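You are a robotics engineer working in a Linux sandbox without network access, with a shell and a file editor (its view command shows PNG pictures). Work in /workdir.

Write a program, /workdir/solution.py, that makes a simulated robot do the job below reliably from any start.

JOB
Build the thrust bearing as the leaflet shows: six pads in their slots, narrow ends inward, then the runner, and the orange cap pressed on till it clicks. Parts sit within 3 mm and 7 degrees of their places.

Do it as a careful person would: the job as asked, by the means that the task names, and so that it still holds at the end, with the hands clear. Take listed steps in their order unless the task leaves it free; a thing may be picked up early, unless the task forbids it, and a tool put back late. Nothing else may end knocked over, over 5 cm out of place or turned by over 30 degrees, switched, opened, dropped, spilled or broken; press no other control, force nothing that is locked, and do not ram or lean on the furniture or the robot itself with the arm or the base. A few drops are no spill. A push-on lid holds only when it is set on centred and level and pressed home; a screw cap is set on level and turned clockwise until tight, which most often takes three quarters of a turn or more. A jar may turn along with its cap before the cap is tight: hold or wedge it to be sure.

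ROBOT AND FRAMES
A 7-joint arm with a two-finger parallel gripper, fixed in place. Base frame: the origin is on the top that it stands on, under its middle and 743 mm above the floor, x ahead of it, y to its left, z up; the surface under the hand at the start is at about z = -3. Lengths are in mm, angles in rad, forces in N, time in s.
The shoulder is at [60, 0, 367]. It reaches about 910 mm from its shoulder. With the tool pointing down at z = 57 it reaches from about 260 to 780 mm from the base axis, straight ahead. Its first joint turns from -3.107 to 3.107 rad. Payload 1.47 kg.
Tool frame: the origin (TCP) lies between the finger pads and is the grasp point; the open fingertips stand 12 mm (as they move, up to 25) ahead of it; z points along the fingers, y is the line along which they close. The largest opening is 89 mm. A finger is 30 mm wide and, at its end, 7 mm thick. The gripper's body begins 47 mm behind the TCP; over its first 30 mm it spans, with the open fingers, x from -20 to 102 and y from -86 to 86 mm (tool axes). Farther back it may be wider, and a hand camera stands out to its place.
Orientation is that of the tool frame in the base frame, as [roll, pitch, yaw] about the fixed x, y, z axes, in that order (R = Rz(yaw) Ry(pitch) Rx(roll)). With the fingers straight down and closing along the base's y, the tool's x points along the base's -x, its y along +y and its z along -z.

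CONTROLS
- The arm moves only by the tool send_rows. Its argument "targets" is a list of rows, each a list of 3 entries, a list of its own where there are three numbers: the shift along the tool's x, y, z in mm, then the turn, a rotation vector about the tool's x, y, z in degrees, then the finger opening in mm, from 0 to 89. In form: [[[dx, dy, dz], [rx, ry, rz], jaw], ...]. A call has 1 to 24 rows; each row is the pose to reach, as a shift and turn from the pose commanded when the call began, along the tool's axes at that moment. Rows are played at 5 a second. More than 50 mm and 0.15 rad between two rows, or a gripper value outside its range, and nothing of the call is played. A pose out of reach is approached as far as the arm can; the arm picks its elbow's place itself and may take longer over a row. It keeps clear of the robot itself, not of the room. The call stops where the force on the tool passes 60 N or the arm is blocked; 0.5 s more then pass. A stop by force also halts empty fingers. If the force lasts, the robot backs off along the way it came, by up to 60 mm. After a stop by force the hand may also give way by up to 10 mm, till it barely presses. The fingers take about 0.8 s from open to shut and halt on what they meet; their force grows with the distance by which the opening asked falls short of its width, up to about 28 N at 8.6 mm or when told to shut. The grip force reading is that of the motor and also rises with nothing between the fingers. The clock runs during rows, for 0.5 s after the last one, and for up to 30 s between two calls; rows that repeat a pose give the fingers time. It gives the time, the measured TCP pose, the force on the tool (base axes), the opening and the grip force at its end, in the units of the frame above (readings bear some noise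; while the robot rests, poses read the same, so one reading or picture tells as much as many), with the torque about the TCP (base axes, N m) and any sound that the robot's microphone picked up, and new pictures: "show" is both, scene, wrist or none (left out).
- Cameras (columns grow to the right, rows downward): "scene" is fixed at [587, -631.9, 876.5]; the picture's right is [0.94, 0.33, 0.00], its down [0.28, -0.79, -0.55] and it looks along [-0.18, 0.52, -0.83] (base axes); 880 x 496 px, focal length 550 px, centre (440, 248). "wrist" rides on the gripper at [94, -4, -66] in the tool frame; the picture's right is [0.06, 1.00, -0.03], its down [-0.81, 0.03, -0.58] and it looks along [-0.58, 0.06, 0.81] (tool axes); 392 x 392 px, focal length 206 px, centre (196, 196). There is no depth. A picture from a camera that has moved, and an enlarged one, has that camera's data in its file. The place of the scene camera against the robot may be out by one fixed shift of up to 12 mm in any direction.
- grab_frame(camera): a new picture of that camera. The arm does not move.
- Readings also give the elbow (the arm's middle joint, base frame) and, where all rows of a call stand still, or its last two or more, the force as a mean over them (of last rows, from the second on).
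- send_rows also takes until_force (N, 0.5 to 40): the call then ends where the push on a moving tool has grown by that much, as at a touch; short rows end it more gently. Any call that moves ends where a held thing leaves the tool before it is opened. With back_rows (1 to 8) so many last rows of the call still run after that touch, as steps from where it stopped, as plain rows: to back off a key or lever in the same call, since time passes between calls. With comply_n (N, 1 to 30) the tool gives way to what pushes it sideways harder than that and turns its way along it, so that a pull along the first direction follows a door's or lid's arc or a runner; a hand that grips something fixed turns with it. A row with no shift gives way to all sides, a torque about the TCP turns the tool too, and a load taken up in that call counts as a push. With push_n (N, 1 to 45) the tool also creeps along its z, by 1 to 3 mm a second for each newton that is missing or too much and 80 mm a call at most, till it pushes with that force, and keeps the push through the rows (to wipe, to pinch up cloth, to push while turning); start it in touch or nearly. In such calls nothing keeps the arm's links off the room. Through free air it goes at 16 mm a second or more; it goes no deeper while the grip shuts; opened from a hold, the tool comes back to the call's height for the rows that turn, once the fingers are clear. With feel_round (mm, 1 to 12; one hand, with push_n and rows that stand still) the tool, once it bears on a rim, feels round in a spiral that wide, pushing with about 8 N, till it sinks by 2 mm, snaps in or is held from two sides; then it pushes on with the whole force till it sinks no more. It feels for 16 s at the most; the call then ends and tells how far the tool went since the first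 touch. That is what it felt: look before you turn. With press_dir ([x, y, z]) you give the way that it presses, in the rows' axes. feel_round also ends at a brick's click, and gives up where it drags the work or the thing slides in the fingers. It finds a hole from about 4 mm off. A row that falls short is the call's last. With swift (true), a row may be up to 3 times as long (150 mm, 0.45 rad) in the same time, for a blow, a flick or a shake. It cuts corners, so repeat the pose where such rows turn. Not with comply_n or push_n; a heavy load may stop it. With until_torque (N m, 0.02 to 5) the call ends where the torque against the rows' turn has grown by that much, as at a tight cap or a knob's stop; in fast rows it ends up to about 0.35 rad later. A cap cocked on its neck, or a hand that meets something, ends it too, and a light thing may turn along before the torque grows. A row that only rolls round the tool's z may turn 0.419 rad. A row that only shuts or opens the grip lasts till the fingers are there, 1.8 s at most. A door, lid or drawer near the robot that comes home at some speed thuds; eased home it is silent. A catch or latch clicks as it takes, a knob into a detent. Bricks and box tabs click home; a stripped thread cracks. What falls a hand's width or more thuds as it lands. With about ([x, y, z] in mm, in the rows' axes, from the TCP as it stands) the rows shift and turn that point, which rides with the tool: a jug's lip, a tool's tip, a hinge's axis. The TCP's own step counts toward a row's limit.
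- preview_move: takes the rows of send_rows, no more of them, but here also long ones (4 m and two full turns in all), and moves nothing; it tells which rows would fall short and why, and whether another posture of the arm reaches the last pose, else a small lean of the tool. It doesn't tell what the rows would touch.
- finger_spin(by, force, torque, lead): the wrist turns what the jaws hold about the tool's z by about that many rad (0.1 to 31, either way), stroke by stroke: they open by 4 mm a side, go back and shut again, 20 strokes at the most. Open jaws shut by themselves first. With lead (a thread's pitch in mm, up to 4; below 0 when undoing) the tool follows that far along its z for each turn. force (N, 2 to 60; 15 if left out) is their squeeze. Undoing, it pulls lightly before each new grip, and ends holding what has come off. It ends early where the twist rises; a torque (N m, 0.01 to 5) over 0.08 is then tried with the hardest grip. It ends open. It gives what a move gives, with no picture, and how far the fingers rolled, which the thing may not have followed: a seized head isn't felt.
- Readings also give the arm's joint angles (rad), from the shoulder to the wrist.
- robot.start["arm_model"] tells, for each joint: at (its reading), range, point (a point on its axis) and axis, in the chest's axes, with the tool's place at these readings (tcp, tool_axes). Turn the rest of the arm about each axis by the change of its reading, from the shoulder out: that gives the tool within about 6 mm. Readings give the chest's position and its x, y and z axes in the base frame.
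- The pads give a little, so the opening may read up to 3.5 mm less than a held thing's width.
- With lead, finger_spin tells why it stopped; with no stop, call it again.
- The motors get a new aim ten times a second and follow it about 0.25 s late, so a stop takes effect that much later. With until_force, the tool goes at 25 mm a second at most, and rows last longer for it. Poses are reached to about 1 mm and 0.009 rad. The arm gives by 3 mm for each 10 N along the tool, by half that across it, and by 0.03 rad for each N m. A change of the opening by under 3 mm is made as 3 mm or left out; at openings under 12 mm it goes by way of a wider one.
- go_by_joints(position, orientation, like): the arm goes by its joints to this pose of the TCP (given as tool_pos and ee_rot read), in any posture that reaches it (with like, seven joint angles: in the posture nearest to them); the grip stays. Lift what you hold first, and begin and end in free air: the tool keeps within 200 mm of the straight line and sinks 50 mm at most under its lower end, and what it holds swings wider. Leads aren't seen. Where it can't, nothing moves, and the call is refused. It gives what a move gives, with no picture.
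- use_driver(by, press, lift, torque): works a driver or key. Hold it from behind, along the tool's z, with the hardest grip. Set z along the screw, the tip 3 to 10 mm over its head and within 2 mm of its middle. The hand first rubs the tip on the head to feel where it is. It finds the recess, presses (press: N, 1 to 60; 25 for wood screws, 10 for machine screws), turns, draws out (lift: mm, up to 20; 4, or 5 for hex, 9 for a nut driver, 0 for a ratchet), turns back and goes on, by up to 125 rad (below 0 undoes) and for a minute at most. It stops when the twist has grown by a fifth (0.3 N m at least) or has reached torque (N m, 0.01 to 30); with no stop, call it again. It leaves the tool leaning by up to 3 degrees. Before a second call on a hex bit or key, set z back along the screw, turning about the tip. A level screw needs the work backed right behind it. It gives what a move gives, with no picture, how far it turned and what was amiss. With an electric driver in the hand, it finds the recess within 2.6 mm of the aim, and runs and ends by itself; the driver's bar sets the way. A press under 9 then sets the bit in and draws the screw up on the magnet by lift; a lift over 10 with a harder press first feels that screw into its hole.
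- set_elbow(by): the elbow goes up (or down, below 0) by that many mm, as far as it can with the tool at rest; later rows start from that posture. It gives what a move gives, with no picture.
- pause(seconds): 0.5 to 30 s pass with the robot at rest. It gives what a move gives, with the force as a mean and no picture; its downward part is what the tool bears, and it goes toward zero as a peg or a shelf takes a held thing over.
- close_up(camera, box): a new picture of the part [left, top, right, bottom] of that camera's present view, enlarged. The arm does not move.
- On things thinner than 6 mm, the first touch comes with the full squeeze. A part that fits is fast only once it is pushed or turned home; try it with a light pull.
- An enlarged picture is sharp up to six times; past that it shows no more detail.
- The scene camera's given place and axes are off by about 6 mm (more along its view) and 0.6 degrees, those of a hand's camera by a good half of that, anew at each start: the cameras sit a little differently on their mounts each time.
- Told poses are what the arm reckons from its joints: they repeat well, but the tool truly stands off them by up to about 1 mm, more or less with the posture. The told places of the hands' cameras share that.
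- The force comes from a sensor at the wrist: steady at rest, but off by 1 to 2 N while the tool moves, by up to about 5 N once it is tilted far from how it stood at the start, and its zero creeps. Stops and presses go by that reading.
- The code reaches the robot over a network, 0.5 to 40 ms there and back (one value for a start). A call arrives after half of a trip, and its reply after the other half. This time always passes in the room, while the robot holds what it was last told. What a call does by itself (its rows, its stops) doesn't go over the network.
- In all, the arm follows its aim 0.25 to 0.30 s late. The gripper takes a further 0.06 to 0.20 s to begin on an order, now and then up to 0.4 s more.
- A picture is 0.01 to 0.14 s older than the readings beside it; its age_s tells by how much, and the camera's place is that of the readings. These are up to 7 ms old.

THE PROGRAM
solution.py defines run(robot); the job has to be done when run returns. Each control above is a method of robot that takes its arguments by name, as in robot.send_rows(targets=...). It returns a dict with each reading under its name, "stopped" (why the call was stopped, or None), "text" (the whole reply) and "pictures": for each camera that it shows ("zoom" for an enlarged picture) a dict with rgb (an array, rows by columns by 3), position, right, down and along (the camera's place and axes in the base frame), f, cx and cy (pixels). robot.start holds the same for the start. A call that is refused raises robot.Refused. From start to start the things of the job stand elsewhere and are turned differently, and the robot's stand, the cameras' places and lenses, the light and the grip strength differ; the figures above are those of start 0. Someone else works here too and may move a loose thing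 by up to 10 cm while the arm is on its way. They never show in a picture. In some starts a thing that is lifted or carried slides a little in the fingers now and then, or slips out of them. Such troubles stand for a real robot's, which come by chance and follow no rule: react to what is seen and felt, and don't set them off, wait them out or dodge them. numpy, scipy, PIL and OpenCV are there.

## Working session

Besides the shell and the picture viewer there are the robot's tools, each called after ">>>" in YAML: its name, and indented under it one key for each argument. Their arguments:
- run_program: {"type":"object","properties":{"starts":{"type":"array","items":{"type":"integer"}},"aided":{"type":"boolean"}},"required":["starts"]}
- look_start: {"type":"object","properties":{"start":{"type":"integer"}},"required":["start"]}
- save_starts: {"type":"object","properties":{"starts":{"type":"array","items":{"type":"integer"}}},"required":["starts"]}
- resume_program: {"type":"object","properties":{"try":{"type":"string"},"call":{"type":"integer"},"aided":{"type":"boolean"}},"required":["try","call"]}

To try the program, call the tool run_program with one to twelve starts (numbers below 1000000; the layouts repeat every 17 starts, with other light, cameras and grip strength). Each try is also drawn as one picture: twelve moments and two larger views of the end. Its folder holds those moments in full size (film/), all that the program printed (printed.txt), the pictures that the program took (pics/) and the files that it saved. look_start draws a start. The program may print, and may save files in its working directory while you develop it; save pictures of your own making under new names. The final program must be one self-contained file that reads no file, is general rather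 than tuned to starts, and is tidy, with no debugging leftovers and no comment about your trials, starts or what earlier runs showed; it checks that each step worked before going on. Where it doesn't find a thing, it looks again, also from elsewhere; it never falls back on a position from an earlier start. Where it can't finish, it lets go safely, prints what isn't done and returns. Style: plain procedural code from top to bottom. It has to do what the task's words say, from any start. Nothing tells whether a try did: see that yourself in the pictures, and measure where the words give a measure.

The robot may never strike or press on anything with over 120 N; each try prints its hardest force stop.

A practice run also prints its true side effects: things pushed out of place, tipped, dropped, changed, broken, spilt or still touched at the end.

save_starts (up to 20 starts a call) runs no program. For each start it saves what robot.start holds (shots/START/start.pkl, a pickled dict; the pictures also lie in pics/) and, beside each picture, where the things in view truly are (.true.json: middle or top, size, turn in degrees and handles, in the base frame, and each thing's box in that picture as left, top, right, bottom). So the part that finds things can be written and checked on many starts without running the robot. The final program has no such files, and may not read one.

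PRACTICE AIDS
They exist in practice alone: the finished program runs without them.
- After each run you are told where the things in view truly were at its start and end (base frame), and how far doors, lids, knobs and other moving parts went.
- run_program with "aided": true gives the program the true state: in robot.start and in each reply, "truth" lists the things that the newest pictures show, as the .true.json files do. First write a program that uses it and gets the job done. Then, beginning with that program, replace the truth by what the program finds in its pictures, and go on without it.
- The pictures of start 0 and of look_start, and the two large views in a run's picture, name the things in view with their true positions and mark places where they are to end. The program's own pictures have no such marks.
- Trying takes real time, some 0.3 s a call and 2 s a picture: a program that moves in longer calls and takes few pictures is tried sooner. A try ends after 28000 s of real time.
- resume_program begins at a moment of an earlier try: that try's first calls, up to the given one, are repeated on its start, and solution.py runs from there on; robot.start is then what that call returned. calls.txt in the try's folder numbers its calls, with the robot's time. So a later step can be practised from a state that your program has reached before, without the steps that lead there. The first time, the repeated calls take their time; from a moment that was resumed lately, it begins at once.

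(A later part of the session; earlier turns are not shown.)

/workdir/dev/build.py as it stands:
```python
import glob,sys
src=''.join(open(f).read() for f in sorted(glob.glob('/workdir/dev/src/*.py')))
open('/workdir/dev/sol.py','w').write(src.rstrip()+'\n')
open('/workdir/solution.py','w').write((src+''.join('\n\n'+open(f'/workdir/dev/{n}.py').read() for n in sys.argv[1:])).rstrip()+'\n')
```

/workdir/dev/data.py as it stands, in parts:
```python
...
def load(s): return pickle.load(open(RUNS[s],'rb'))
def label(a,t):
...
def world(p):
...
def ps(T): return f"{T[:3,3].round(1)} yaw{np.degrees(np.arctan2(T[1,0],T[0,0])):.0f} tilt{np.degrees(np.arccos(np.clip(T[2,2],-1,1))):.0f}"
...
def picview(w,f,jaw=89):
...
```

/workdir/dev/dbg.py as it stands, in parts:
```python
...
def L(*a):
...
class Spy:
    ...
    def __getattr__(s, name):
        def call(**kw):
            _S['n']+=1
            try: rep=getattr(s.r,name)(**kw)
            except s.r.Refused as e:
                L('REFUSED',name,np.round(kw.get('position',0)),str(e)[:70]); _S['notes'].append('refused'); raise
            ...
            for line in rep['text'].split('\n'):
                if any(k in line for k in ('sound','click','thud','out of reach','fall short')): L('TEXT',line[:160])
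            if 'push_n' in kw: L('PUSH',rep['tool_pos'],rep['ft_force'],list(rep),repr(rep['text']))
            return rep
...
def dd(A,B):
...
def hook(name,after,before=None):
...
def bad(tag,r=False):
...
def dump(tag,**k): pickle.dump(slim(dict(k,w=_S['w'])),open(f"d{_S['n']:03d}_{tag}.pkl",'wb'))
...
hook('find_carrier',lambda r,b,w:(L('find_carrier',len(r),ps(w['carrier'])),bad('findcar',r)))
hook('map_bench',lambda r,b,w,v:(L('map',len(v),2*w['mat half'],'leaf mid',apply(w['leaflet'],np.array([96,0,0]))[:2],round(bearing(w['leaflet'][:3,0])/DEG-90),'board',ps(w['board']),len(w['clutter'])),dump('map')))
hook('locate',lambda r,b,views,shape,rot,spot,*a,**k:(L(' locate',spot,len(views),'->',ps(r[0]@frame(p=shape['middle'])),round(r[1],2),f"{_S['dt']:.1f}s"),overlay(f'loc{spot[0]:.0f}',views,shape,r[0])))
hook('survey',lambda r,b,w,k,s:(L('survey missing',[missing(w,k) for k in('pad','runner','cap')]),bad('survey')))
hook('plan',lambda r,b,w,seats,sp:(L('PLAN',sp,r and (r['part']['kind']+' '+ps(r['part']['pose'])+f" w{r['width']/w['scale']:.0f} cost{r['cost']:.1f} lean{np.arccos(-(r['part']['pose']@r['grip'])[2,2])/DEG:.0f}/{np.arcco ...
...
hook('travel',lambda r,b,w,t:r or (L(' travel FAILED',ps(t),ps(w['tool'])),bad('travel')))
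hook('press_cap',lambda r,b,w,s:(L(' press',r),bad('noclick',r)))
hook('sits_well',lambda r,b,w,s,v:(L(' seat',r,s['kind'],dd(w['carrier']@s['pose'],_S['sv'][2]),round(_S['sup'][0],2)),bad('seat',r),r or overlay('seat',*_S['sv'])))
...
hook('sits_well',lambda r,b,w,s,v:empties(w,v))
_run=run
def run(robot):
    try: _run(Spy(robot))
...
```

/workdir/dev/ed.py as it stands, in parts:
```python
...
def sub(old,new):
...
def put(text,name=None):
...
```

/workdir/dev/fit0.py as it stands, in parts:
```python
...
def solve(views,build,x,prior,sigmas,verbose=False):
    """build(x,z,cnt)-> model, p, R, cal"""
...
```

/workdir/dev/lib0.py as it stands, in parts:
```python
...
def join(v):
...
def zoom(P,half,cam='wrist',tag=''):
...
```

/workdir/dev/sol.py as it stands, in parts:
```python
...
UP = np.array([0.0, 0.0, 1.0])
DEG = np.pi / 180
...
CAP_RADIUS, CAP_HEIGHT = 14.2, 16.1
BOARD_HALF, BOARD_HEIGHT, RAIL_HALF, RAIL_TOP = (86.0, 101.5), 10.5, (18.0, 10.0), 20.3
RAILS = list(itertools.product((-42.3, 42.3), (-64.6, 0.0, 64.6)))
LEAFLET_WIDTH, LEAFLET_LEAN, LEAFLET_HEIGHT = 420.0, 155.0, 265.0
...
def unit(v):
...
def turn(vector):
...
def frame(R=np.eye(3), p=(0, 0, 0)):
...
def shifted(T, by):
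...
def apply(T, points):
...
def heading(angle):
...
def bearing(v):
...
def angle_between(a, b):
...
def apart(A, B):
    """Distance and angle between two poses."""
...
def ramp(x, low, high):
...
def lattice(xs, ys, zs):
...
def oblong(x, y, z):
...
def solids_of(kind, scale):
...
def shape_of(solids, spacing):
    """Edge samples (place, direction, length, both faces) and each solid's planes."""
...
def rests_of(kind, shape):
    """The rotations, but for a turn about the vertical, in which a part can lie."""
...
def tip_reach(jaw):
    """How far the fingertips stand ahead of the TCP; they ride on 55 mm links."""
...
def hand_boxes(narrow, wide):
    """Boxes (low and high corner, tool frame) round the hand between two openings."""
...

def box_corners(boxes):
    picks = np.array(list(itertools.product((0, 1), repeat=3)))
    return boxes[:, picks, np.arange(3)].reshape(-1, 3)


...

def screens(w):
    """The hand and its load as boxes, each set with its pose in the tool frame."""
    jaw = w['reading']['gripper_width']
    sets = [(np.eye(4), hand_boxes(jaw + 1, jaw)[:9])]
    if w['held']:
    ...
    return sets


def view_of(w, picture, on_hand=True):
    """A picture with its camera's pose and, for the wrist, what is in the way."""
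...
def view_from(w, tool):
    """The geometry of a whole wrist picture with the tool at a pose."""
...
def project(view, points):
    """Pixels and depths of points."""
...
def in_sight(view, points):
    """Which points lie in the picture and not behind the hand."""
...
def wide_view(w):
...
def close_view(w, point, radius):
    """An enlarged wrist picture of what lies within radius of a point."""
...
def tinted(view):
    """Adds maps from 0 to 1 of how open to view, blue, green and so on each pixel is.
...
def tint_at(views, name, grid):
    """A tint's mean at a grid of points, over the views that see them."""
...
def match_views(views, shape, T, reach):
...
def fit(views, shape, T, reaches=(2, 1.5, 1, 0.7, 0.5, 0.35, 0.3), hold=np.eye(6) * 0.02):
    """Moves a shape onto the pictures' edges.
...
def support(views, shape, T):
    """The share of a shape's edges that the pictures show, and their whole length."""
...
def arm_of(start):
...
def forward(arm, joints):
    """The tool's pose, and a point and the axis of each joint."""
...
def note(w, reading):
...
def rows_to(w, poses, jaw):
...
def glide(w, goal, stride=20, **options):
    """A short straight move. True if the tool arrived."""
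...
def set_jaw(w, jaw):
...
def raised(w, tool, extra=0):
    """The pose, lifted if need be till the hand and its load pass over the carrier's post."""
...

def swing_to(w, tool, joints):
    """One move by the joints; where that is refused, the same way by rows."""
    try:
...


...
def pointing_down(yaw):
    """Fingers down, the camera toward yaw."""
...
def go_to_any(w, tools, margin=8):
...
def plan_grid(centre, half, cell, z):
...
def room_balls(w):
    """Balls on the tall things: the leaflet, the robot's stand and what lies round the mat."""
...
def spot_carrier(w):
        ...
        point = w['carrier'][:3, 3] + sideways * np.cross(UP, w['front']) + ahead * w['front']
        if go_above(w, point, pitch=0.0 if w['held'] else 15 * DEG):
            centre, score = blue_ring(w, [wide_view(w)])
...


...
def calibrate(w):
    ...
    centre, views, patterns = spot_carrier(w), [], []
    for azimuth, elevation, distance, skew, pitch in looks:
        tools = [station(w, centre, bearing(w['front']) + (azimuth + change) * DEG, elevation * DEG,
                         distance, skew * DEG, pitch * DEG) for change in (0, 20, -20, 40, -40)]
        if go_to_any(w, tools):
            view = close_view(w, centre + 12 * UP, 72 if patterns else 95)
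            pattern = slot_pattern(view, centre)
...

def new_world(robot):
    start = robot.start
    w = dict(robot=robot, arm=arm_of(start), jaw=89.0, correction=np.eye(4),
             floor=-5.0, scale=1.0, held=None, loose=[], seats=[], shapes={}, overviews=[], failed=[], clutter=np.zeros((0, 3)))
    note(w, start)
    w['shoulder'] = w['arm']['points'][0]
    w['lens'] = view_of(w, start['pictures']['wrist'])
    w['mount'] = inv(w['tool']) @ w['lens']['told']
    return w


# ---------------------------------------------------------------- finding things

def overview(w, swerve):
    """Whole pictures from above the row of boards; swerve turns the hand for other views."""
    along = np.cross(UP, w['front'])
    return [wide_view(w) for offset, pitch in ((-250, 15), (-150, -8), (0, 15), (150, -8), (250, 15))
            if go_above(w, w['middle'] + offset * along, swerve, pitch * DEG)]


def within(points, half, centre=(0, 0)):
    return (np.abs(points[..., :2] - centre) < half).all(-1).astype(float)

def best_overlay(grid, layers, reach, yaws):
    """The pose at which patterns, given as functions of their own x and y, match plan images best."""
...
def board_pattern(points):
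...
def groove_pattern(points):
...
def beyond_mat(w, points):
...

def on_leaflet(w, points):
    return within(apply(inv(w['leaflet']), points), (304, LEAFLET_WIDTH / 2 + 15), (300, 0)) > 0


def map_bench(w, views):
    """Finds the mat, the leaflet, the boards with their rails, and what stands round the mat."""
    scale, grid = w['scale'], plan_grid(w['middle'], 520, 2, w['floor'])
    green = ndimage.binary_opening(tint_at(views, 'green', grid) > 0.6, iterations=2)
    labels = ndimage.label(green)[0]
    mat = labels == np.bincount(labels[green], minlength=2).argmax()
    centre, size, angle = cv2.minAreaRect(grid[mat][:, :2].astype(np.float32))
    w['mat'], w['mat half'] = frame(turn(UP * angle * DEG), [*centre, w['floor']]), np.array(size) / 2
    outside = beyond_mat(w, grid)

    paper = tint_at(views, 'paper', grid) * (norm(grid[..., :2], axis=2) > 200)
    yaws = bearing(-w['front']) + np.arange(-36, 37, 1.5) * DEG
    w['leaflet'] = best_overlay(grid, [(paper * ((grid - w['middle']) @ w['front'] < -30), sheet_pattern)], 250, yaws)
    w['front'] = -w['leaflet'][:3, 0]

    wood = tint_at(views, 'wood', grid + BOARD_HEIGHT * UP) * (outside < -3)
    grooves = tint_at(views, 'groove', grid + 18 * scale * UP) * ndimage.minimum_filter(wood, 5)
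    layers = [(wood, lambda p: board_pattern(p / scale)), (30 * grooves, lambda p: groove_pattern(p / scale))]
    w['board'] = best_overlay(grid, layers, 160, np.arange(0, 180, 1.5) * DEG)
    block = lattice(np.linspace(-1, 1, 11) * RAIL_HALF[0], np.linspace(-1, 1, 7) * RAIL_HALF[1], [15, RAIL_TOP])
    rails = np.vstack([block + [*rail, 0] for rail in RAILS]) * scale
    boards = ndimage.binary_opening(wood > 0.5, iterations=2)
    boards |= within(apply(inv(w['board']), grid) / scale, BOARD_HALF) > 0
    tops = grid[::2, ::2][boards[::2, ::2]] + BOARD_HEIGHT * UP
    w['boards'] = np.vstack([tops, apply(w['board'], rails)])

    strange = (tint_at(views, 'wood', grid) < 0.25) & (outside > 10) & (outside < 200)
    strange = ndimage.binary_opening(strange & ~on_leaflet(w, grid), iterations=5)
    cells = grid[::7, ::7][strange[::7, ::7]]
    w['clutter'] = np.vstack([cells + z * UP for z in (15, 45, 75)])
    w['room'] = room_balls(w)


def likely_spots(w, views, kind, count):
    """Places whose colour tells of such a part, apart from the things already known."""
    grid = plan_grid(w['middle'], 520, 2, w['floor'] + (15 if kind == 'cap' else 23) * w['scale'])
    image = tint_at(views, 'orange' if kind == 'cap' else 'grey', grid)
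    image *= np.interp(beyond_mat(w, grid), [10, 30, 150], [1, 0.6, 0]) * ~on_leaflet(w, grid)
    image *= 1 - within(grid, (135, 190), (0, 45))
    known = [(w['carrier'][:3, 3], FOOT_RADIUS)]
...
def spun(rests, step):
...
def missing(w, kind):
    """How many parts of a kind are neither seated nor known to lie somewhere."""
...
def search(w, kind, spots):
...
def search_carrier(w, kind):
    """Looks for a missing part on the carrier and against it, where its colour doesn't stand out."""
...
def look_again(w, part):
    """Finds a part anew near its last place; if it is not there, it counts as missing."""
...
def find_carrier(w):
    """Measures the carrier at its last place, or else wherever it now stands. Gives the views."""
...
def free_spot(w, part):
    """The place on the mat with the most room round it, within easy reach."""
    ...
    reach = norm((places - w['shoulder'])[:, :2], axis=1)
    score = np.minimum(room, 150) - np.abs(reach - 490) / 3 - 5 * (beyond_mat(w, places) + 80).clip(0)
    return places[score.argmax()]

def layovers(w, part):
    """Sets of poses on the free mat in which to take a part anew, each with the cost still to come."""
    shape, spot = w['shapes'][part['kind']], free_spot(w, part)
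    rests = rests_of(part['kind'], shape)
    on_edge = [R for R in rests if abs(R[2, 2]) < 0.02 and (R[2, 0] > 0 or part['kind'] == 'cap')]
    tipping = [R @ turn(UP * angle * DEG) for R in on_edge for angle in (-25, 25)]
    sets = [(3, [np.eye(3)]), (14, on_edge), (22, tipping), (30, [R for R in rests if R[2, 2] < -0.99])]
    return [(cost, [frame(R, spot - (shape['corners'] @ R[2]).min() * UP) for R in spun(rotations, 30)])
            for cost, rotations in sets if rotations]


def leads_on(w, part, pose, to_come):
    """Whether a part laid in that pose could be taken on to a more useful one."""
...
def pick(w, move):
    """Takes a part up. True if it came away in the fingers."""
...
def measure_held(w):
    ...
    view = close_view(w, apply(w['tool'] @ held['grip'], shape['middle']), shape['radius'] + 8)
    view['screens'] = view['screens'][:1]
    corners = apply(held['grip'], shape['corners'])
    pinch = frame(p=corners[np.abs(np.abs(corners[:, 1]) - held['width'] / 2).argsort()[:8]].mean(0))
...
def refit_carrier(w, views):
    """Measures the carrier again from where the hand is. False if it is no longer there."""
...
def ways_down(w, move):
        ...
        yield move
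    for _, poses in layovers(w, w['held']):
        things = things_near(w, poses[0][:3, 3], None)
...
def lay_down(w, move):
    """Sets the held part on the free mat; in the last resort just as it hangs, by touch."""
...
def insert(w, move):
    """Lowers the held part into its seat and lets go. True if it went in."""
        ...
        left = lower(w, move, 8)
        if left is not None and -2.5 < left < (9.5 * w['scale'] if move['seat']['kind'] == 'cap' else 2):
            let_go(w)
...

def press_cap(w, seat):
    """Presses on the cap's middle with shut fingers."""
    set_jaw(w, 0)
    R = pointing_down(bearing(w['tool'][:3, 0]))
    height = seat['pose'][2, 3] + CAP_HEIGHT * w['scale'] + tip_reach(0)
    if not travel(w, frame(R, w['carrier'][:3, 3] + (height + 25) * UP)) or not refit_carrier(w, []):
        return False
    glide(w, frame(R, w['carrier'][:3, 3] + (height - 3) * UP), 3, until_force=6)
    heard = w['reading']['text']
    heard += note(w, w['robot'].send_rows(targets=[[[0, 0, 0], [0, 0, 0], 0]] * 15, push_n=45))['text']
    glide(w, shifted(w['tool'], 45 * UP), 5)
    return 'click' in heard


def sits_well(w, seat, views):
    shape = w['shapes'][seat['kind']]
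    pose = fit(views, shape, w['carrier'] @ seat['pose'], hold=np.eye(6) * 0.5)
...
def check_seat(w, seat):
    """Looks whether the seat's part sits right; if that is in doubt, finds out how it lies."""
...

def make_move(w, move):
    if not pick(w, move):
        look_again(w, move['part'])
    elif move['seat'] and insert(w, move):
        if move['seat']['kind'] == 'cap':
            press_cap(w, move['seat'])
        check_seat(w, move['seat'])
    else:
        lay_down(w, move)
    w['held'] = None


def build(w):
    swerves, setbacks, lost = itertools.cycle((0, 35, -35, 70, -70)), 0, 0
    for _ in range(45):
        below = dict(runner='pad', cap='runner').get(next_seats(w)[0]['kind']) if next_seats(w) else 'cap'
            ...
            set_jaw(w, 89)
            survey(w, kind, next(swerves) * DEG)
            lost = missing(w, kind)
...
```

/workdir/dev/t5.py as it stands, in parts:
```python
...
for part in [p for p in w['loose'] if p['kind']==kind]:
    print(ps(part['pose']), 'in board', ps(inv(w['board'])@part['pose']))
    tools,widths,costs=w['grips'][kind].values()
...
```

```bash
cd /workdir && export OMP_NUM_THREADS=1 OPENBLAS_NUM_THREADS=1; cat > /tmp/t.py <<'E'
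import sys; sys.path.insert(0,'/workdir/dev')
from data import *
import sol,json; from sol import *
for d,ks in (('018_start5',(0,8,16)),('018_start1',(0,))):
  w=world(f'runs/{d}/d*_map.pkl'); fs=sorted(glob.glob(f'runs/{d}/pics/*zoom.png')); sh=shape_of(solids_of('carrier',w['scale']),2.5)
  for k in ks:
    o=[]
    for f in fs[k:k+8]:
        v=picview(w,f); T=fit([v],sh,w['carrier'],hold=np.diag([.02]*3+[1e5]*3)); e=(T-w['carrier'])[:3,3]; ray=unit(T[:3,3]-v['camera'][:3,3])
        o.append(f"{json.load(open(f[:-3]+'json'))['age_s']:.2f}:{norm(np.cross(e,ray)):.1f}/{e@ray:.1f}({support([v],sh,T)[0]:.2f})")
    print(' '.join(o))
E
python3 /tmp/t.py; sed -n 5,22p runs/018_start5/calls.txt | tr '\n' ';'
```

```text
0.11:0.3/0.5(0.74) 0.14:0.8/0.8(0.72) 0.12:1.9/0.6(0.73) 0.14:0.6/0.2(0.86) 0.12:0.3/-0.5(0.78) 0.12:0.3/-0.4(0.80) 0.13:1.1/1.8(0.76) 0.12:0.3/-0.4(0.82)
0.13:0.5/0.6(0.75) 0.12:0.6/1.0(0.74) 0.12:2.0/0.2(0.75) 0.12:0.4/-0.6(0.87) 0.14:0.6/-0.3(0.81) 0.14:1.3/0.4(0.77) 0.13:0.8/1.9(0.72) 0.12:0.5/-0.2(0.82)
0.11:0.2/0.8(0.74) 0.14:0.4/0.6(0.73) 0.12:1.2/0.5(0.74) 0.12:0.5/0.2(0.86) 0.14:0.4/-0.6(0.79) 0.13:0.4/-0.8(0.80) 0.14:0.7/2.1(0.73) 0.14:0.1/-0.2(0.83)
0.11:0.4/0.2(0.80) 0.09:0.0/-0.3(0.77) 0.11:0.4/-0.2(0.81) 0.11:0.9/-0.2(0.83) 0.08:0.4/0.5(0.83) 0.10:0.3/0.5(0.86) 0.09:0.3/-0.0(0.79) 0.11:0.4/-0.0(0.78)
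5 10.3 s go_by_joints;6 10.3 s close_up;7 11.6 s go_by_joints;8 11.6 s close_up;9 13.9 s go_by_joints;10 13.9 s close_up;11 15.3 s go_by_joints;12 15.3 s close_up;13 18.3 s go_by_joints;14 18.3 s close_up;15 20.6 s go_by_joints;16 20.6 s close_up;17 22.5 s go_by_joints;18 22.5 s close_up;19 29.5 s go_by_joints;20 29.5 s close_up;21 31.2 s go_by_joints;22 31.2 s grab_frame;
```

```bash
cd /workdir; awk -F'[[ ]' '$2>=195 && $2<=345' runs/018_start8/log.txt | grep -vE 'carrier|seat|empty|held True 0.[89]. 1 ' | cut -c1-150 | tail -32
```

```text
[215 343s]  refit True 0.94 d[-0.0 -0.0 -0.0] r[-0.0  0.0 -0.0]
[219 350s]  pick False jaw 8.4 F0.2
[225 356s]  locate [ 612.6 -351.3    4.9] 3 -> [ 612.7 -351.3    5.1] yaw-11 tilt46 0.9 1.0s
[225 356s] PLAN 8.0 pad [ 611.0 -350.9    3.2] yaw-11 tilt46 w38 cost6.8 lean17/45 camx0.6 -> [ 256.0 -446.0    2.2] yaw-60 tilt0 1.6s
[228 364s]  refit True 0.84 d[-0.0 -0.0  0.0] r[-0.0  0.0  0.0]
[230 368s]  refit True 0.81 d[-0.0 -0.0  0.0] r[-0.1  0.0 -0.1]
[236 378s]  pick True jaw -0.1 F27.7
[243 388s]  lower -0.0 d[-0.0 -0.3 -0.0] r[0.0 0.2 0.3] [0.2, 0.1, 0.8] True
[253 401s]  locate [ 255.9 -446.2    4.8] 3 -> [ 255.6 -446.0    5.0] yaw-60 tilt0 0.88 0.9s
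[253 401s] PLAN 8.0 pad [ 255.7 -446.1    2.4] yaw-60 tilt0 w42 cost0.9 lean0/0 camx1.0 -> SEAT 1.6s
[256 408s]  refit True 0.83 d[-0.0 -0.0 -0.1] r[ 0.0 -0.0  0.0]
[258 411s]  refit True 0.88 d[ 0.0 -0.0  0.1] r[-0.1 -0.1 -0.0]
[264 421s]  pick True jaw 0.0 F28.4
[272 430s]  lower -0.0 d[ 0.6  0.1 -0.0] r[-0.2 -0.0  0.2] [0.1, 0.4, 0.7] True
[276 435s] PLAN 8.0 pad [ 422.7 -328.0    7.7] yaw44 tilt90 w28 cost7.9 lean41/55 camx-0.0 -> [ 256.0 -446.0    2.2] yaw120 tilt0 0.9s
[280 444s]  refit True 0.86 d[0.1 0.0 0.2] r[0.1 0.1 0.1]
[282 448s]  refit True 0.78 d[-0.0 -0.0  0.0] r[ 0.0 -0.0  0.2]
[288 458s]  pick True jaw -0.2 F28.1
[293 470s]  held True 0.9 1 d[ 0.1  0.1 -0.1] r[-0.1  0.1  0.1] jaw -0.2
[295 472s]  lower 0.2 d[ 0.1 -0.2  0.2] r[ 0.2  0.2 -0.0] [0.0, 0.1, 0.6] True
[305 484s]  locate [ 256.1 -446.3    5.0] 3 -> [ 256.1 -446.3    5.1] yaw120 tilt0 0.91 0.9s
[305 484s] PLAN 8.0 pad [ 256.0 -446.2    2.5] yaw120 tilt0 w42 cost1.0 lean0/0 camx1.0 -> SEAT 4.7s
[308 494s]  refit True 0.89 d[-0.0  0.0 -0.1] r[-0.2 -0.1 -0.0]
[310 497s]  refit True 0.91 d[-0.0  0.0 -0.1] r[-0.1 -0.1 -0.0]
[316 507s]  pick True jaw 0.0 F27.6
[324 517s]  lower 0.3 d[0.2 0.2 0.3] r[0.1 0.0 0.4] [-0.3, -0.1, 0.8] True
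[328 522s] PLAN 8.0 pad [391.5 -60.1  18.4] yaw3 tilt90 w23 cost1.5 lean1/1 camx-0.9 -> [ 256.0 -446.0    7.6] yaw66 tilt90 1.8s
[331 528s]  refit True 0.91 d[0.1 0.0 0.1] r[-0.0  0.1 -0.1]
[333 531s]  refit True 0.91 d[ 0.0 -0.0  0.1] r[0.0 0.0 0.0]
[339 540s]  pick True jaw -0.2 F28.0
[342 546s] STOP send_rows stopped in row 9: the held thing left the tool; the commanded pose is now the measured one [258.8, -447.0, 86.2]
[342 548s]  lower None d[ 0.4  0.1 58.2] r[-1.9  0.9 -0.4] [0.3, -0.1, 0.3] True
```

```bash
cd /workdir/dev && export OMP_NUM_THREADS=1 OPENBLAS_NUM_THREADS=1; python3 - <<'E'
from ed import *
put('''
def ease_to(w, tool, joints):
    """Goes by rows, at a gentle pace, the way that evenly turning joints would take."""
    start = np.array(w['reading']['joint angles'])
    way = [w['tool']]
    for between in np.linspace(start, joints, int(np.abs(joints - start).max() / 0.01) + 2):
        pose = forward(w['arm'], between)[0]
        distance, angle = apart(way[-1], pose)
        if distance > 16 or angle > 0.1:
            way.append(pose)
    for k in range(1, len(way), 23):
        poses = way[k:k + 23]
        reading = note(w, w['robot'].send_rows(targets=rows_to(w, poses + poses[-1:], w['jaw'])))
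        distance, angle = apart(w['tool'], poses[-1])
        if reading['stopped'] or distance > 10 or angle > 0.02:
            return
    glide(w, tool)


def swing_to(w, tool, joints):
    """Goes to a pose and a posture and lets the arm settle. A load is carried gently."""
    robot = w['robot']
    if w['held']:
        ease_to(w, tool, joints)
        if w['reading']['stopped']:
            return False
    try:
        robot.go_by_joints(position=tool[:3, 3].tolist(), like=joints.tolist(),
                           orientation=Rotation.from_matrix(tool[:3, :3]).as_euler('xyz').tolist())
    except robot.Refused:
        ease_to(w, tool, joints)
    note(w, robot.pause(seconds=0.5))
    distance, angle = apart(w['tool'], tool)
    return distance < 5 and angle < 0.05
''','swing_to')
put('''
def screens(w, load=True):
    """The hand, the post and the hand's load as boxes, each set with its pose in the tool frame."""
    jaw = w['reading']['gripper_width']
    sets = [(np.eye(4), hand_boxes(jaw + 1, jaw)[:9])]
    if w['held']:
        sets.append((w['held']['grip'], boxes_round(solids_of(w['held']['kind'], w['scale']))))
    return sets
'''.replace("screens(w, load=True)","screens(w)").replace("The hand, the post and the hand's load","The hand and its load"))
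sub("def box_corners(boxes):",'''def boxes_round(solids):
    return np.array([(solid.min((0, 1)), solid.max((0, 1))) for solid in solids])


def box_corners(boxes):''')
sub("    view['screens'] = view['screens'][:1]\n","""    view['screens'][1] = (inv(w['tool']) @ w['carrier'], boxes_round(solids_of('carrier', w['scale'])[1:3]))
""")
put('''
def overview(w, swerve):
    """Whole pictures from above the mat; swerve turns the hand for other views."""
    stops = [(-250, 0, 15), (-150, 0, -8), (0, 0, 15), (150, 0, -8), (250, 0, 15),
             (200, 190, 28), (0, 190, 28), (-200, 190, 28)]
    along = np.cross(UP, w['front'])
    return [wide_view(w) for aside, ahead, pitch in stops
            if go_above(w, w['middle'] + aside * along + ahead * w['front'], swerve, pitch * DEG)]
''')
put('''
def on_leaflet(w, points):
    return within(apply(inv(w['leaflet']), points), (312, LEAFLET_WIDTH / 2 + 12), (300, 0)) > 0
''')
put('''
def map_bench(w, views):
    """Finds the mat, the leaflet and whatever stands round the mat."""
    grid = plan_grid(w['middle'], 520, 2, w['floor'])
    green = ndimage.binary_opening(tint_at(views, 'green', grid) > 0.6, iterations=2)
    labels = ndimage.label(green)[0]
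    mat = labels == np.bincount(labels[green], minlength=2).argmax()
    centre, size, angle = cv2.minAreaRect(grid[mat][:, :2].astype(np.float32))
    w['mat'], w['mat half'] = frame(turn(UP * angle * DEG), [*centre, w['floor']]), np.array(size) / 2

    paper = tint_at(views, 'paper', grid) * (norm(grid[..., :2], axis=2) > 200)
    paper *= (grid - w['middle']) @ w['front'] < -30
    yaws = bearing(-w['front']) + np.arange(-36, 37, 1.5) * DEG
    w['leaflet'] = best_overlay(grid, [(paper, sheet_pattern)], 250, yaws)
    w['front'] = -w['leaflet'][:3, 0]

    outside = beyond_mat(w, grid)
    bare = np.max([tint_at([view], 'wood', grid) for view in views], 0) > 0.4
    strange = ~bare & ~on_leaflet(w, grid) & (outside > 10) & (outside < 200)
    cells = grid[::7, ::7][ndimage.binary_opening(strange, iterations=5)[::7, ::7]]
    w['clutter'] = np.vstack([cells + z * UP for z in (15, 45, 75)])
    w['room'] = room_balls(w)


def map_boards(w, views):
    """Finds the board with the rails and the plain one, and keeps points on their tops."""
    scale, grid = w['scale'], plan_grid(w['middle'], 520, 2, w['floor'])
    wood = tint_at(views, 'wood', grid + BOARD_HEIGHT * UP) * (beyond_mat(w, grid) < -3)
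    grooves = tint_at(views, 'groove', grid + 18 * scale * UP) * ndimage.minimum_filter(wood, 5)
    layers = [(wood, lambda p: board_pattern(p / scale)), (30 * grooves, lambda p: groove_pattern(p / scale))]
    yaws = np.arange(0, 180, 1.5) * DEG
    railed = best_overlay(grid, layers, 160, yaws)
    wood *= 1 - within(apply(inv(railed), grid) / scale, BOARD_HALF)
    plain = best_overlay(grid, layers[:1], 160, yaws)
    top = lattice(np.linspace(-1, 1, 44), np.linspace(-1, 1, 52), [1]) * [*BOARD_HALF, BOARD_HEIGHT]
    block = lattice(np.linspace(-1, 1, 11), np.linspace(-1, 1, 7), [0.75, 1]) * [*RAIL_HALF, RAIL_TOP]
    rails = np.vstack([top] + [block + [*rail, 0] for rail in RAILS])
    w['boards'] = np.vstack([apply(railed, rails * scale), apply(plain, top * scale)])
''')
put('''
def novelty(w, tool, spot, radius, views):
    """By what angle a view of a spot from this tool pose would differ from those at hand."""
    view = view_from(w, tool)
    ray = view['camera'][:3, 3] - spot
    rim = spot + lattice([-0.5, 0.5], [-0.5, 0.5], [0]) * radius
    if norm(ray) > 330 or ray[2] < 0.55 * norm(ray) or not in_sight(view, rim).all():
        return 0
    return min([angle_between(ray, old['camera'][:3, 3] - spot) for old in views] + [0.6])


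def examine(w, spots, radius):
    """For each spot, up to three enlarged pictures from well different directions."""
    slants = [(57, 215, 0, 0), (67, 215, 0, -14), (42, 260, 0, -12), (52, 280, 30, 0), (52, 280, -30, 0)]
    views = [[] for _ in spots]
    for spot, own in zip(spots, views):
        for _ in range(3 - len(own)):
            choices = []
            for (rank, slant), azimuth in itertools.product(enumerate(slants), range(0, 360, 20)):
                tool = station(w, spot, azimuth, *slant)
                gain = novelty(w, tool, spot, radius, own)
                if gain > 0.15:
                    choices.append((0.04 * rank + 0.02 * apart(tool, w['tool'])[1] - gain, tool))
            if not go_to_any(w, [tool for _, tool in sorted(choices, key=lambda choice: choice[0])]):
                break
            for other, seen in zip(spots, views):
                if seen is own or (len(seen) < 3 and novelty(w, w['tool'], other, radius, seen) > 0.45):
                    seen.append(close_view(w, other, radius))
    return views
''','examine')
put('''
def station(w, point, azimuth, elevation, distance, skew, pitch):
    """A tool pose whose camera stands at that azimuth, elevation and distance from a point.

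    Angles are in degrees, the azimuth counted from the bench's front.
    """
    azimuth = bearing(w['front']) + azimuth * DEG
    eye = point + distance * (heading(azimuth) * np.cos(elevation * DEG) + UP * np.sin(elevation * DEG))
    R = pointing_down(azimuth + skew * DEG) @ turn([0, pitch * DEG, 0])
    out = (eye - R @ w['mount'][:3, 3] - w['shoulder']) * [1, 1, 0]
    lean = 0.7 * ramp(norm(out), 660, 850) - 0.5 * ramp(norm(out), 290, 130)
    R = turn(np.cross(unit(out), UP) * lean) @ R
    return raised(w, frame(R, eye - R @ w['mount'][:3, 3]))
''')
put('''
def go_above(w, point, swerve, pitch):
    """Goes high over a point, or as near as the arm can, with the camera to the front."""
    point = np.array([point[0], point[1], w['floor']])
    out = (point - w['shoulder']) * [1, 1, 0]
    point += unit(out) * (np.clip(norm(out), 260, 640) - norm(out))
    changes = sorted(itertools.product((0, 25, -25, 50, -50, 80, -80), (0, 60, 120)),
                     key=lambda change: abs(change[0]) + change[1])
    return go_to_any(w, (station(w, point + ahead * w['front'], swerve + angle, 82, 300 + 1.5 * pitch, 0, pitch)
                         for angle, ahead in changes))
''')
sub("swerve, pitch * DEG)]","swerve, pitch)]")
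sub("go_above(w, point, pitch=0.0 if w['held'] else 15 * DEG)","go_above(w, point, 0, 3 if w['held'] else 15)")
sub("""    for azimuth, elevation, distance, skew, pitch in looks:
        tools = [station(w, centre, bearing(w['front']) + (azimuth + change) * DEG, elevation * DEG,
                         distance, skew * DEG, pitch * DEG) for change in (0, 20, -20, 40, -40)]
        if go_to_any(w, tools):
""","""    for azimuth, *slant in looks:
        if go_to_any(w, [station(w, centre, azimuth + change, *slant) for change in (0, 20, -20, 40, -40)]):
""")
put('''
def survey(w, kind):
    """Maps the bench and looks closely wherever a missing part, above all one of that kind, may lie."""
    views = overview(w, (0, 35, -35, 70, -70)[w['surveys'] % 5])
    if not w['surveys']:
        map_bench(w, views)
    map_boards(w, views)
    w['surveys'] += 1
    find_carrier(w)
    for wanted in ('runner', 'cap', 'pad'):
        count = missing(w, wanted)
        search(w, wanted, likely_spots(w, views, wanted, count))
    if missing(w, kind):
        search_carrier(w, kind)
    for spot in likely_spots(w, views, kind, 4 + w['surveys']):
        if missing(w, kind):
            search(w, kind, [spot])
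''')
sub("survey(w, kind, next(swerves) * DEG)","survey(w, kind)")
sub("    swerves, setbacks, lost = itertools.cycle((0, 35, -35, 70, -70)), 0, 0\n","    setbacks, lost = 0, 0\n")
put('''
def new_world(robot):
    start = robot.start
    w = dict(robot=robot, arm=arm_of(start), jaw=89.0, correction=np.eye(4), floor=-5.0, scale=1.0,
             held=None, loose=[], seats=[], shapes={}, failed=[], clutter=np.zeros((0, 3)),
             surveys=0, clicked=False)
    note(w, start)
    w['shoulder'] = w['arm']['points'][0]
    w['lens'] = view_of(w, start['pictures']['wrist'])
    w['mount'] = inv(w['tool']) @ w['lens']['told']
    return w
''')
put('''
def layovers(w, part):
    """Sets of poses on the free mat in which to take a part anew, each with the cost still to come."""
    shape, spot = w['shapes'][part['kind']], free_spot(w, part)
    rests = rests_of(part['kind'], shape)
    on_edge = [R for R in rests if abs(R[2, 2]) < 0.02 and (R[2, 0] > 0 or part['kind'] == 'cap')]
    tipping = [R @ turn(UP * angle * DEG) for R in on_edge for angle in (-25, 25)]
    sets = [(3, [np.eye(3)]), (14, on_edge), (22, tipping), (30, [R for R in rests if R[2, 2] < -0.99]),
            (40, [part['pose'][:3, :3]])]
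    return [(cost, [frame(R, spot - (shape['corners'] @ R[2]).min() * UP) for R in spun(rotations, 30)])
            for cost, rotations in sets if rotations]
''')
sub("5 * (beyond_mat(w, places) + 80).clip(0)","5 * (beyond_mat(w, places) + 110).clip(0)")
sub("for _, poses in layovers(w, w['held']):","for _, poses in layovers(w, dict(w['held'], pose=w['tool'] @ w['held']['grip'])):")
put('''
def press_cap(w, seat):
    """Presses on the cap's middle with shut fingers and listens for the click."""
    set_jaw(w, 0)
    height = seat['pose'][2, 3] + CAP_HEIGHT * w['scale'] + tip_reach(0)
    yaws = bearing(w['tool'][:3, 0]) + np.array([0, 45, -45, 90, -90, 135, -135, 180]) * DEG
    if go_to_any(w, [frame(pointing_down(yaw), w['carrier'][:3, 3] + (height + 25) * UP) for yaw in yaws]):
        if refit_carrier(w, []):
            glide(w, frame(w['tool'][:3, :3], w['carrier'][:3, 3] + (height - 8) * UP), 3, until_force=6)
            sounds = [w['reading'].get('heard')]
            if abs(w['tool'][2, 3] - w['carrier'][2, 3] - height - 4) < 8:
                note(w, w['robot'].send_rows(targets=rows_to(w, [w['tool']] * 15, 0), push_n=45))
                sounds.append(w['reading'].get('heard'))
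            w['clicked'] |= any(word in str(sounds) for word in ('click', 'snap'))
            glide(w, shifted(w['tool'], 45 * UP), 5)
''')
put('''
def make_move(w, move):
    if not pick(w, move):
        look_again(w, move['part'])
    elif move['seat'] and insert(w, move):
        for attempt in range(3 if move['seat']['kind'] == 'cap' else 0):
            if not w['clicked'] and (attempt == 0 or find_carrier(w)):
                press_cap(w, move['seat'])
        check_seat(w, move['seat'])
    else:
        lay_down(w, move)
    w['held'] = None
''')
sub("(9.5 * w['scale'] if move['seat']['kind'] == 'cap' else 2)","(10.2 * w['scale'] if move['seat']['kind'] == 'cap' else 2)")
s=open('dbg.py').read()
s=s.replace("'board',ps(w['board']),len(w['clutter'])),dump('map')))","len(w['clutter']))))\nhook('map_boards',lambda r,b,w,v:(w.update(overviews=v),dump('map')))")
s=s.replace("lambda r,b,w,k,s:(L('survey","lambda r,b,w,k:(L('survey").replace("(L(' press',r),bad('noclick',r))","(L(' press',w['clicked']),bad('noclick',w['clicked']))")
s=s.replace(",list(rep),repr(rep['text']))",",rep.get('heard'))").replace("('sound','click',","('heard','click',")
s=s.replace("_run=run\n","""hook('glide',lambda r,b,w,g,*a,**k: r or k.get('until_force') in (4,6,8) or L(' glide short',dd(g,w['tool']),w['reading']['ft_force'],w['reading']['moment'],(w['reading']['stopped'] or '')[:60]))
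hook('adjust_camera',lambda r,b,w,v,p:L('views',[round(float(support([x],shape_of(solids_of('carrier',w['scale']),2.5),w['carrier'])[0]),2) for x in v]))
_run=run
""")
open('dbg.py','w').write(s)
E
sed -i "s/, 'in board', ps(inv(w\['board'\])@part\['pose'\]))/)/" t5.py
cd ..; python3 dev/build.py dbg; python3 dev/lint.py; grep -h ' lower [0-9]\.[0-9]' runs/018*/log.txt | awk '$4>5{printf "%s ",$4}'; grep -h 'calibrate True' runs/018*/log.txt | awk '{printf "%s ",$NF}'
cat > /tmp/t.py <<'E'
import sys; sys.path.insert(0,'/workdir/dev')
from data import *
import sol; from sol import *
for d in sorted(glob.glob('runs/018*')):
    w=world(sorted(glob.glob(d+'/d*_map.pkl'))[0]); vs=[tinted(v) for v in w['overviews']]; n=len(w['clutter']); map_bench(w,vs); map_boards(w,vs)
    B=w['boards'][-44*52:]; print(d,n,len(w['clutter']),B.mean(0).round(),round(bearing(B[-1]-B[51])/DEG))
w['reading']['gripper_width']=89
sol.travel=lambda w,T:w.update(tool=T) or True
sol.close_view=lambda w,p,r:view_from(w,w['tool'])
w=world('runs/018_start2/d224_map.pkl'); import time; t=time.time()
print([len(v) for v in examine(w,[np.array(p) for p in([222,76,14.],[156,144,14],[190,0,14])],40)],time.time()-t)
E
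python3 /tmp/t.py
```

```text
unused: []
unused local locate {'score'}
long lines: [735, 995, 1276]
8.5 7.0 8.3 9.2 1.049 0.929 0.939 0.998 1.056 0.922 0.933 1.0 runs/018_start0 3705 3732 [ 600. -270.    8.] 144
runs/018_start1 3093 3120 [ 380. -104.    1.] 134
runs/018_start11 3918 3918 [ 582. -158.    8.] 141
runs/018_start2 4332 4338 [648. 202.   1.] 172
runs/018_start3 2829 2865 [ 674. -132.    7.] 152
runs/018_start4 3852 3858 [ 148. -292.    3.] 78
runs/018_start5 5148 5136 [ 328. -222.    6.] 96
runs/018_start8 3393 3390 [284. -76.   4.] 132
[3, 3, 3] 0.2605936527252197
```

```bash
cd /workdir/dev && export OMP_NUM_THREADS=1 OPENBLAS_NUM_THREADS=1; python3 - <<'E'
from ed import *
put('''
def map_boards(w, views):
    """Finds the board with the rails and the plain one, and keeps points on their tops."""
    scale, grid = w['scale'], plan_grid(w['middle'], 520, 2, w['floor'] + BOARD_HEIGHT)
    wood = (tint_at(views, 'wood', grid) - tint_at(views, 'green', grid)) * (beyond_mat(w, grid) < -3)
    grooves = tint_at(views, 'groove', grid + 8 * UP) * ndimage.minimum_filter(wood, 5).clip(0)
    layers = [(wood, lambda points: board_pattern(points / scale)),
              (60 * grooves, lambda points: groove_pattern(points / scale))]
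    yaws = np.arange(0, 180, 1.5) * DEG
    railed = best_overlay(grid, layers, 160, yaws)
    wood *= 1 - within(apply(inv(railed), grid) / scale, BOARD_HALF)
    plain = best_overlay(grid, layers[:1], 160, yaws)
    top = lattice(np.linspace(-1, 1, 44), np.linspace(-1, 1, 52), [1]) * [*BOARD_HALF, BOARD_HEIGHT]
    block = lattice(np.linspace(-1, 1, 11), np.linspace(-1, 1, 7), [0.75, 1]) * [*RAIL_HALF, RAIL_TOP]
    rails = np.vstack([top] + [block + [*rail, 0] for rail in RAILS])
    w['boards'] = np.vstack([apply(railed, rails * scale), apply(plain, top * scale)])
''')
E
cd ..; python3 dev/build.py dbg; cat > /tmp/t.py <<'E'
import sys; sys.path.insert(0,'/workdir/dev')
from data import *
import sol; from sol import *
ims=[]
for d in sorted(glob.glob('runs/018*')):
    w=world(sorted(glob.glob(d+'/d*_map.pkl'))[0]); vs=[tinted(v) for v in w['overviews']]; map_bench(w,vs); map_boards(w,vs)
    print(d[9:],*[(B.mean(0).round()[:2],round(bearing(B[-1]-B[51])/DEG)) for B in (w['boards'][-44*52:],w['boards'][:44*52])])
    B=w['boards'][:-44*52]; v=max(vs,key=lambda v:in_sight(v,B).sum()-norm(v['camera'][:3,3]-B.mean(0))); c=project(v,B.mean(0))[0].astype(int)
    im=Image.fromarray(v['rgb']).crop((*(c-80),*(c+80))).resize((384,384),Image.BICUBIC); dr=ImageDraw.Draw(im)
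    R=B[44*52:].reshape(6,11,7,2,3)[:,:,:,1]
    for P in np.vstack([R[:,[0,-1]].reshape(-1,3),R[:,:,[0,-1]].reshape(-1,3),B[:52],B[44*52-52:44*52],B[:44*52:52],B[51:44*52:52]]): dr.point(list((project(v,P)[0]+.5-c+80)*2.4),fill=(0,0,255))
    ims.append(np.array(im))
Image.fromarray(np.vstack([np.hstack(ims[:4]),np.hstack(ims[4:])])).save('/tmp/a.jpg',quality=92)
E
python3 /tmp/t.py | sed 's/array//g'
```

```text
start0 (([ 600., -268.]), 142) (([334.,  14.]), 136)
start1 (([ 380., -102.]), 134) (([ 580., -418.]), 113)
start11 (([ 584., -158.]), 139) (([304.,  64.]), 138)
start2 (([648., 202.]), 172) (([274., 228.]), 177)
start3 (([ 680., -136.]), 150) (([378.,  70.]), 146)
start4 (([ 142., -290.]), 78) (([ 548., -394.]), 162)
start5 (([ 328., -224.]), 98) (([ 672., -194.]), 17)
start8 (([284., -76.]), 132) (([ 490., -394.]), 129)
```

View /tmp/a.jpg

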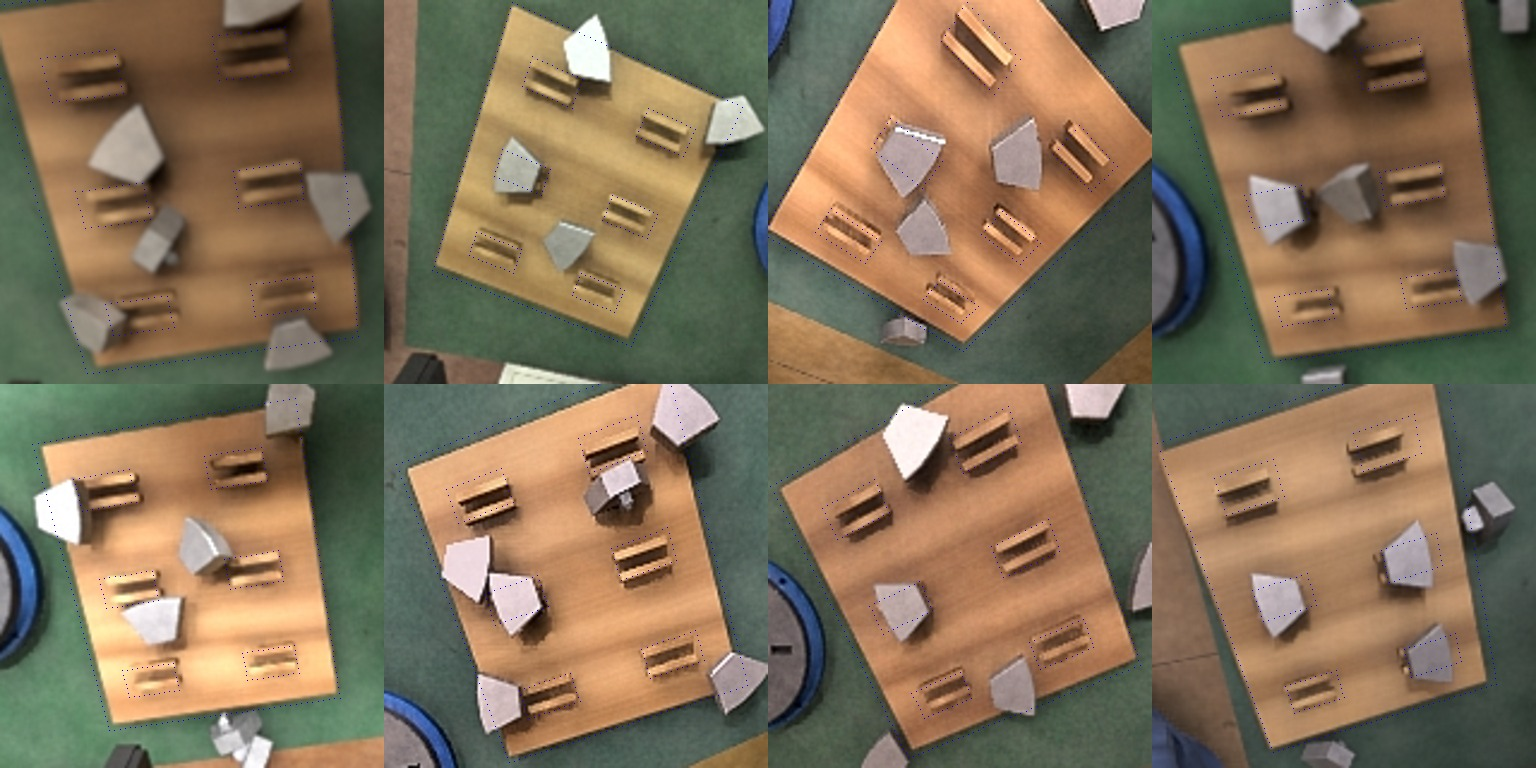

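```bash
cd /workdir && export OMP_NUM_THREADS=1 OPENBLAS_NUM_THREADS=1; cat > /tmp/t.py <<'E'
import sys; sys.path.insert(0,'/workdir/dev')
from data import *
import sol; from sol import *
ims=[]
for s,c,a in ((4,(142,-322),167),(5,(326,-245),-172),(8,(277,-70),132),(11,(584,-158),-40)):
    w=world(sorted(glob.glob(f'runs/018_start{s}/d*_map.pkl'))[0]); vs=[tinted(v) for v in w['overviews']]
    g=apply(frame(turn(UP*a*DEG),[*c,w['floor']+10.5]),plan_grid([0,0],150,1,0)*w['scale'])
    for v in vs:
        for k in range(3): v['tints'][k]=v['rgb'][...,k].astype(np.float32)
    rgb=np.dstack([tint_at(vs,k,g) for k in range(3)]); wood=(tint_at(vs,'wood',g)-tint_at(vs,'green',g))*(beyond_mat(w,g)<-3)
    im=np.vstack([rgb,np.dstack([128+127*wood]*3)]).astype(np.uint8); im[[64,236],49:252:3]=(255,0,0); im[64:236:3,[49,252]]=(255,0,0); ims.append(im)
Image.fromarray(np.hstack(ims)).save('/tmp/a.jpg',quality=92)
E
python3 /tmp/t.py
```

```text
(no output)
```

View /tmp/a.jpg

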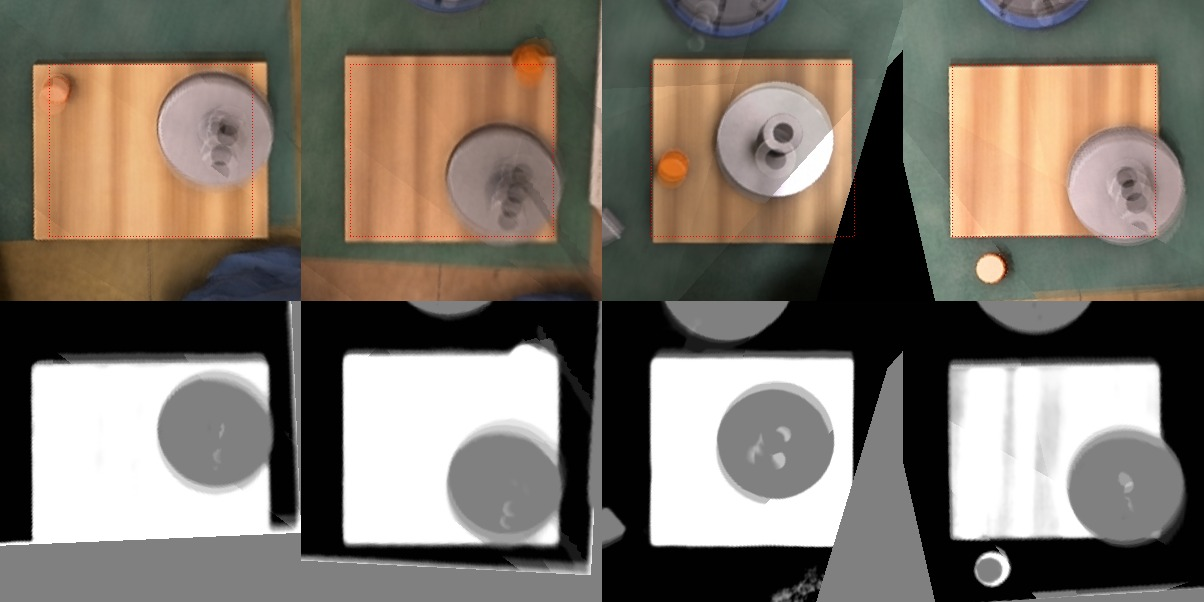

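```bash
cd /workdir && export OMP_NUM_THREADS=1 OPENBLAS_NUM_THREADS=1; cat > /tmp/t.py <<'E'
import sys; sys.path.insert(0,'/workdir/dev')
from data import *
import sol,os; from sol import *
from multiprocessing import Pool
def solids(x,s):
    L,yi,yo,top,px,py=x
    return [(np.array([oblong(L,(yo-yi)/2,10.5),oblong(L,(yo-yi)/2,top)])+[a*px,b*py+c*(yi+yo)/2,0])*s for a in(-1,1) for b in(-1,0,1) for c in(-1,1)]
def job(d):
    w=world(sorted(glob.glob(d+'/d*_map.pkl'))[0]); s=w['scale']; B=w['board']; B[2,3]=w['floor']
    views=[picview(w,f) for f in sorted(glob.glob(d+'/pics/0[3-6]*zoom.png'))]
    views=[v for v in views if in_sight(v,apply(B,np.vstack(solids([16,3.5,8,20,42.3,64.6],s)).reshape(-1,3))).sum()>6]
    x=np.array([16,3.5,8.5,20,42.3,64.6,0,0,0]); pose=lambda x:B@frame(turn(UP*x[8]/100),[x[6],x[7],0])
    for reach in (2,2,1.5,1.5,1,1,.7,.7,.5,.5,.4,.4):
        sh=shape_of(solids(x[:6],s),3); top=sh['points'][:,2]>(x[3]-.1)*s; sh={k:(v[top] if k in('points','along','length','left','right') else v) for k,v in sh.items()}
        P,A,o,c,l=match_views(views,sh,pose(x),reach); p=apply(inv(pose(x)),P)/s; a=A@pose(x)[:3,:3]*s
        sa=np.sign(p[:,0]); b=np.round(p[:,1]/x[5]); u=(p[:,0]-sa*x[4])/x[0]; v=p[:,1]-b*x[5]; t=(abs(v)-x[1])/(x[2]-x[1])
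        J=np.c_[a[:,0]*u,a[:,1]*np.sign(v)*(1-t),a[:,1]*np.sign(v)*t,a[:,2],a[:,0]*sa,a[:,1]*b,a[:,0]/s,a[:,1]/s,(a[:,1]*p[:,0]-a[:,0]*p[:,1])/100]
        W=J.T*(l*c/(1+(o/.6/reach)**2)); x=x+np.linalg.solve(W@J+np.eye(9),W@o)
    return f"{d[9:]} {s:.3f} {len(views)} {x.round(1)} {support(views,sh,pose(x))[0]:.2f}"
print('\n'.join(Pool(2).map(job,sorted(glob.glob('runs/018*')))))
E
python3 /tmp/t.py
```

```text
start0 1.049 17 [17.2  4.   9.1 19.9 42.6 65.   1.9  0.   1.5] 0.87
start1 0.929 4 [17.1  4.1  9.  21.3 42.3 64.4 -1.6  1.2 -0.2] 0.72
start11 0.939 8 [17.2  4.2  9.  20.2 42.5 65.1  0.3 -0.3  0.8] 0.69
start2 0.998 7 [17.2  4.   9.1 20.2 42.5 64.7 -0.1 -1.1 -0. ] 0.69
start3 1.056 5 [17.1  4.1  9.1 19.7 42.5 65.2 -1.   0.2 -0.5] 0.82
start4 0.922 13 [17.   4.1  9.  20.1 42.7 64.9 -0.2  0.3  1.4] 0.65
start5 0.933 6 [18.4  4.1  9.1 20.1 44.3 65.4  5.8 -0.7  0.8] 0.78
start8 1.000 4 [16.6  4.   9.6 20.9 41.7 64.3 -0.6 -0.9  1.3] 0.25
```

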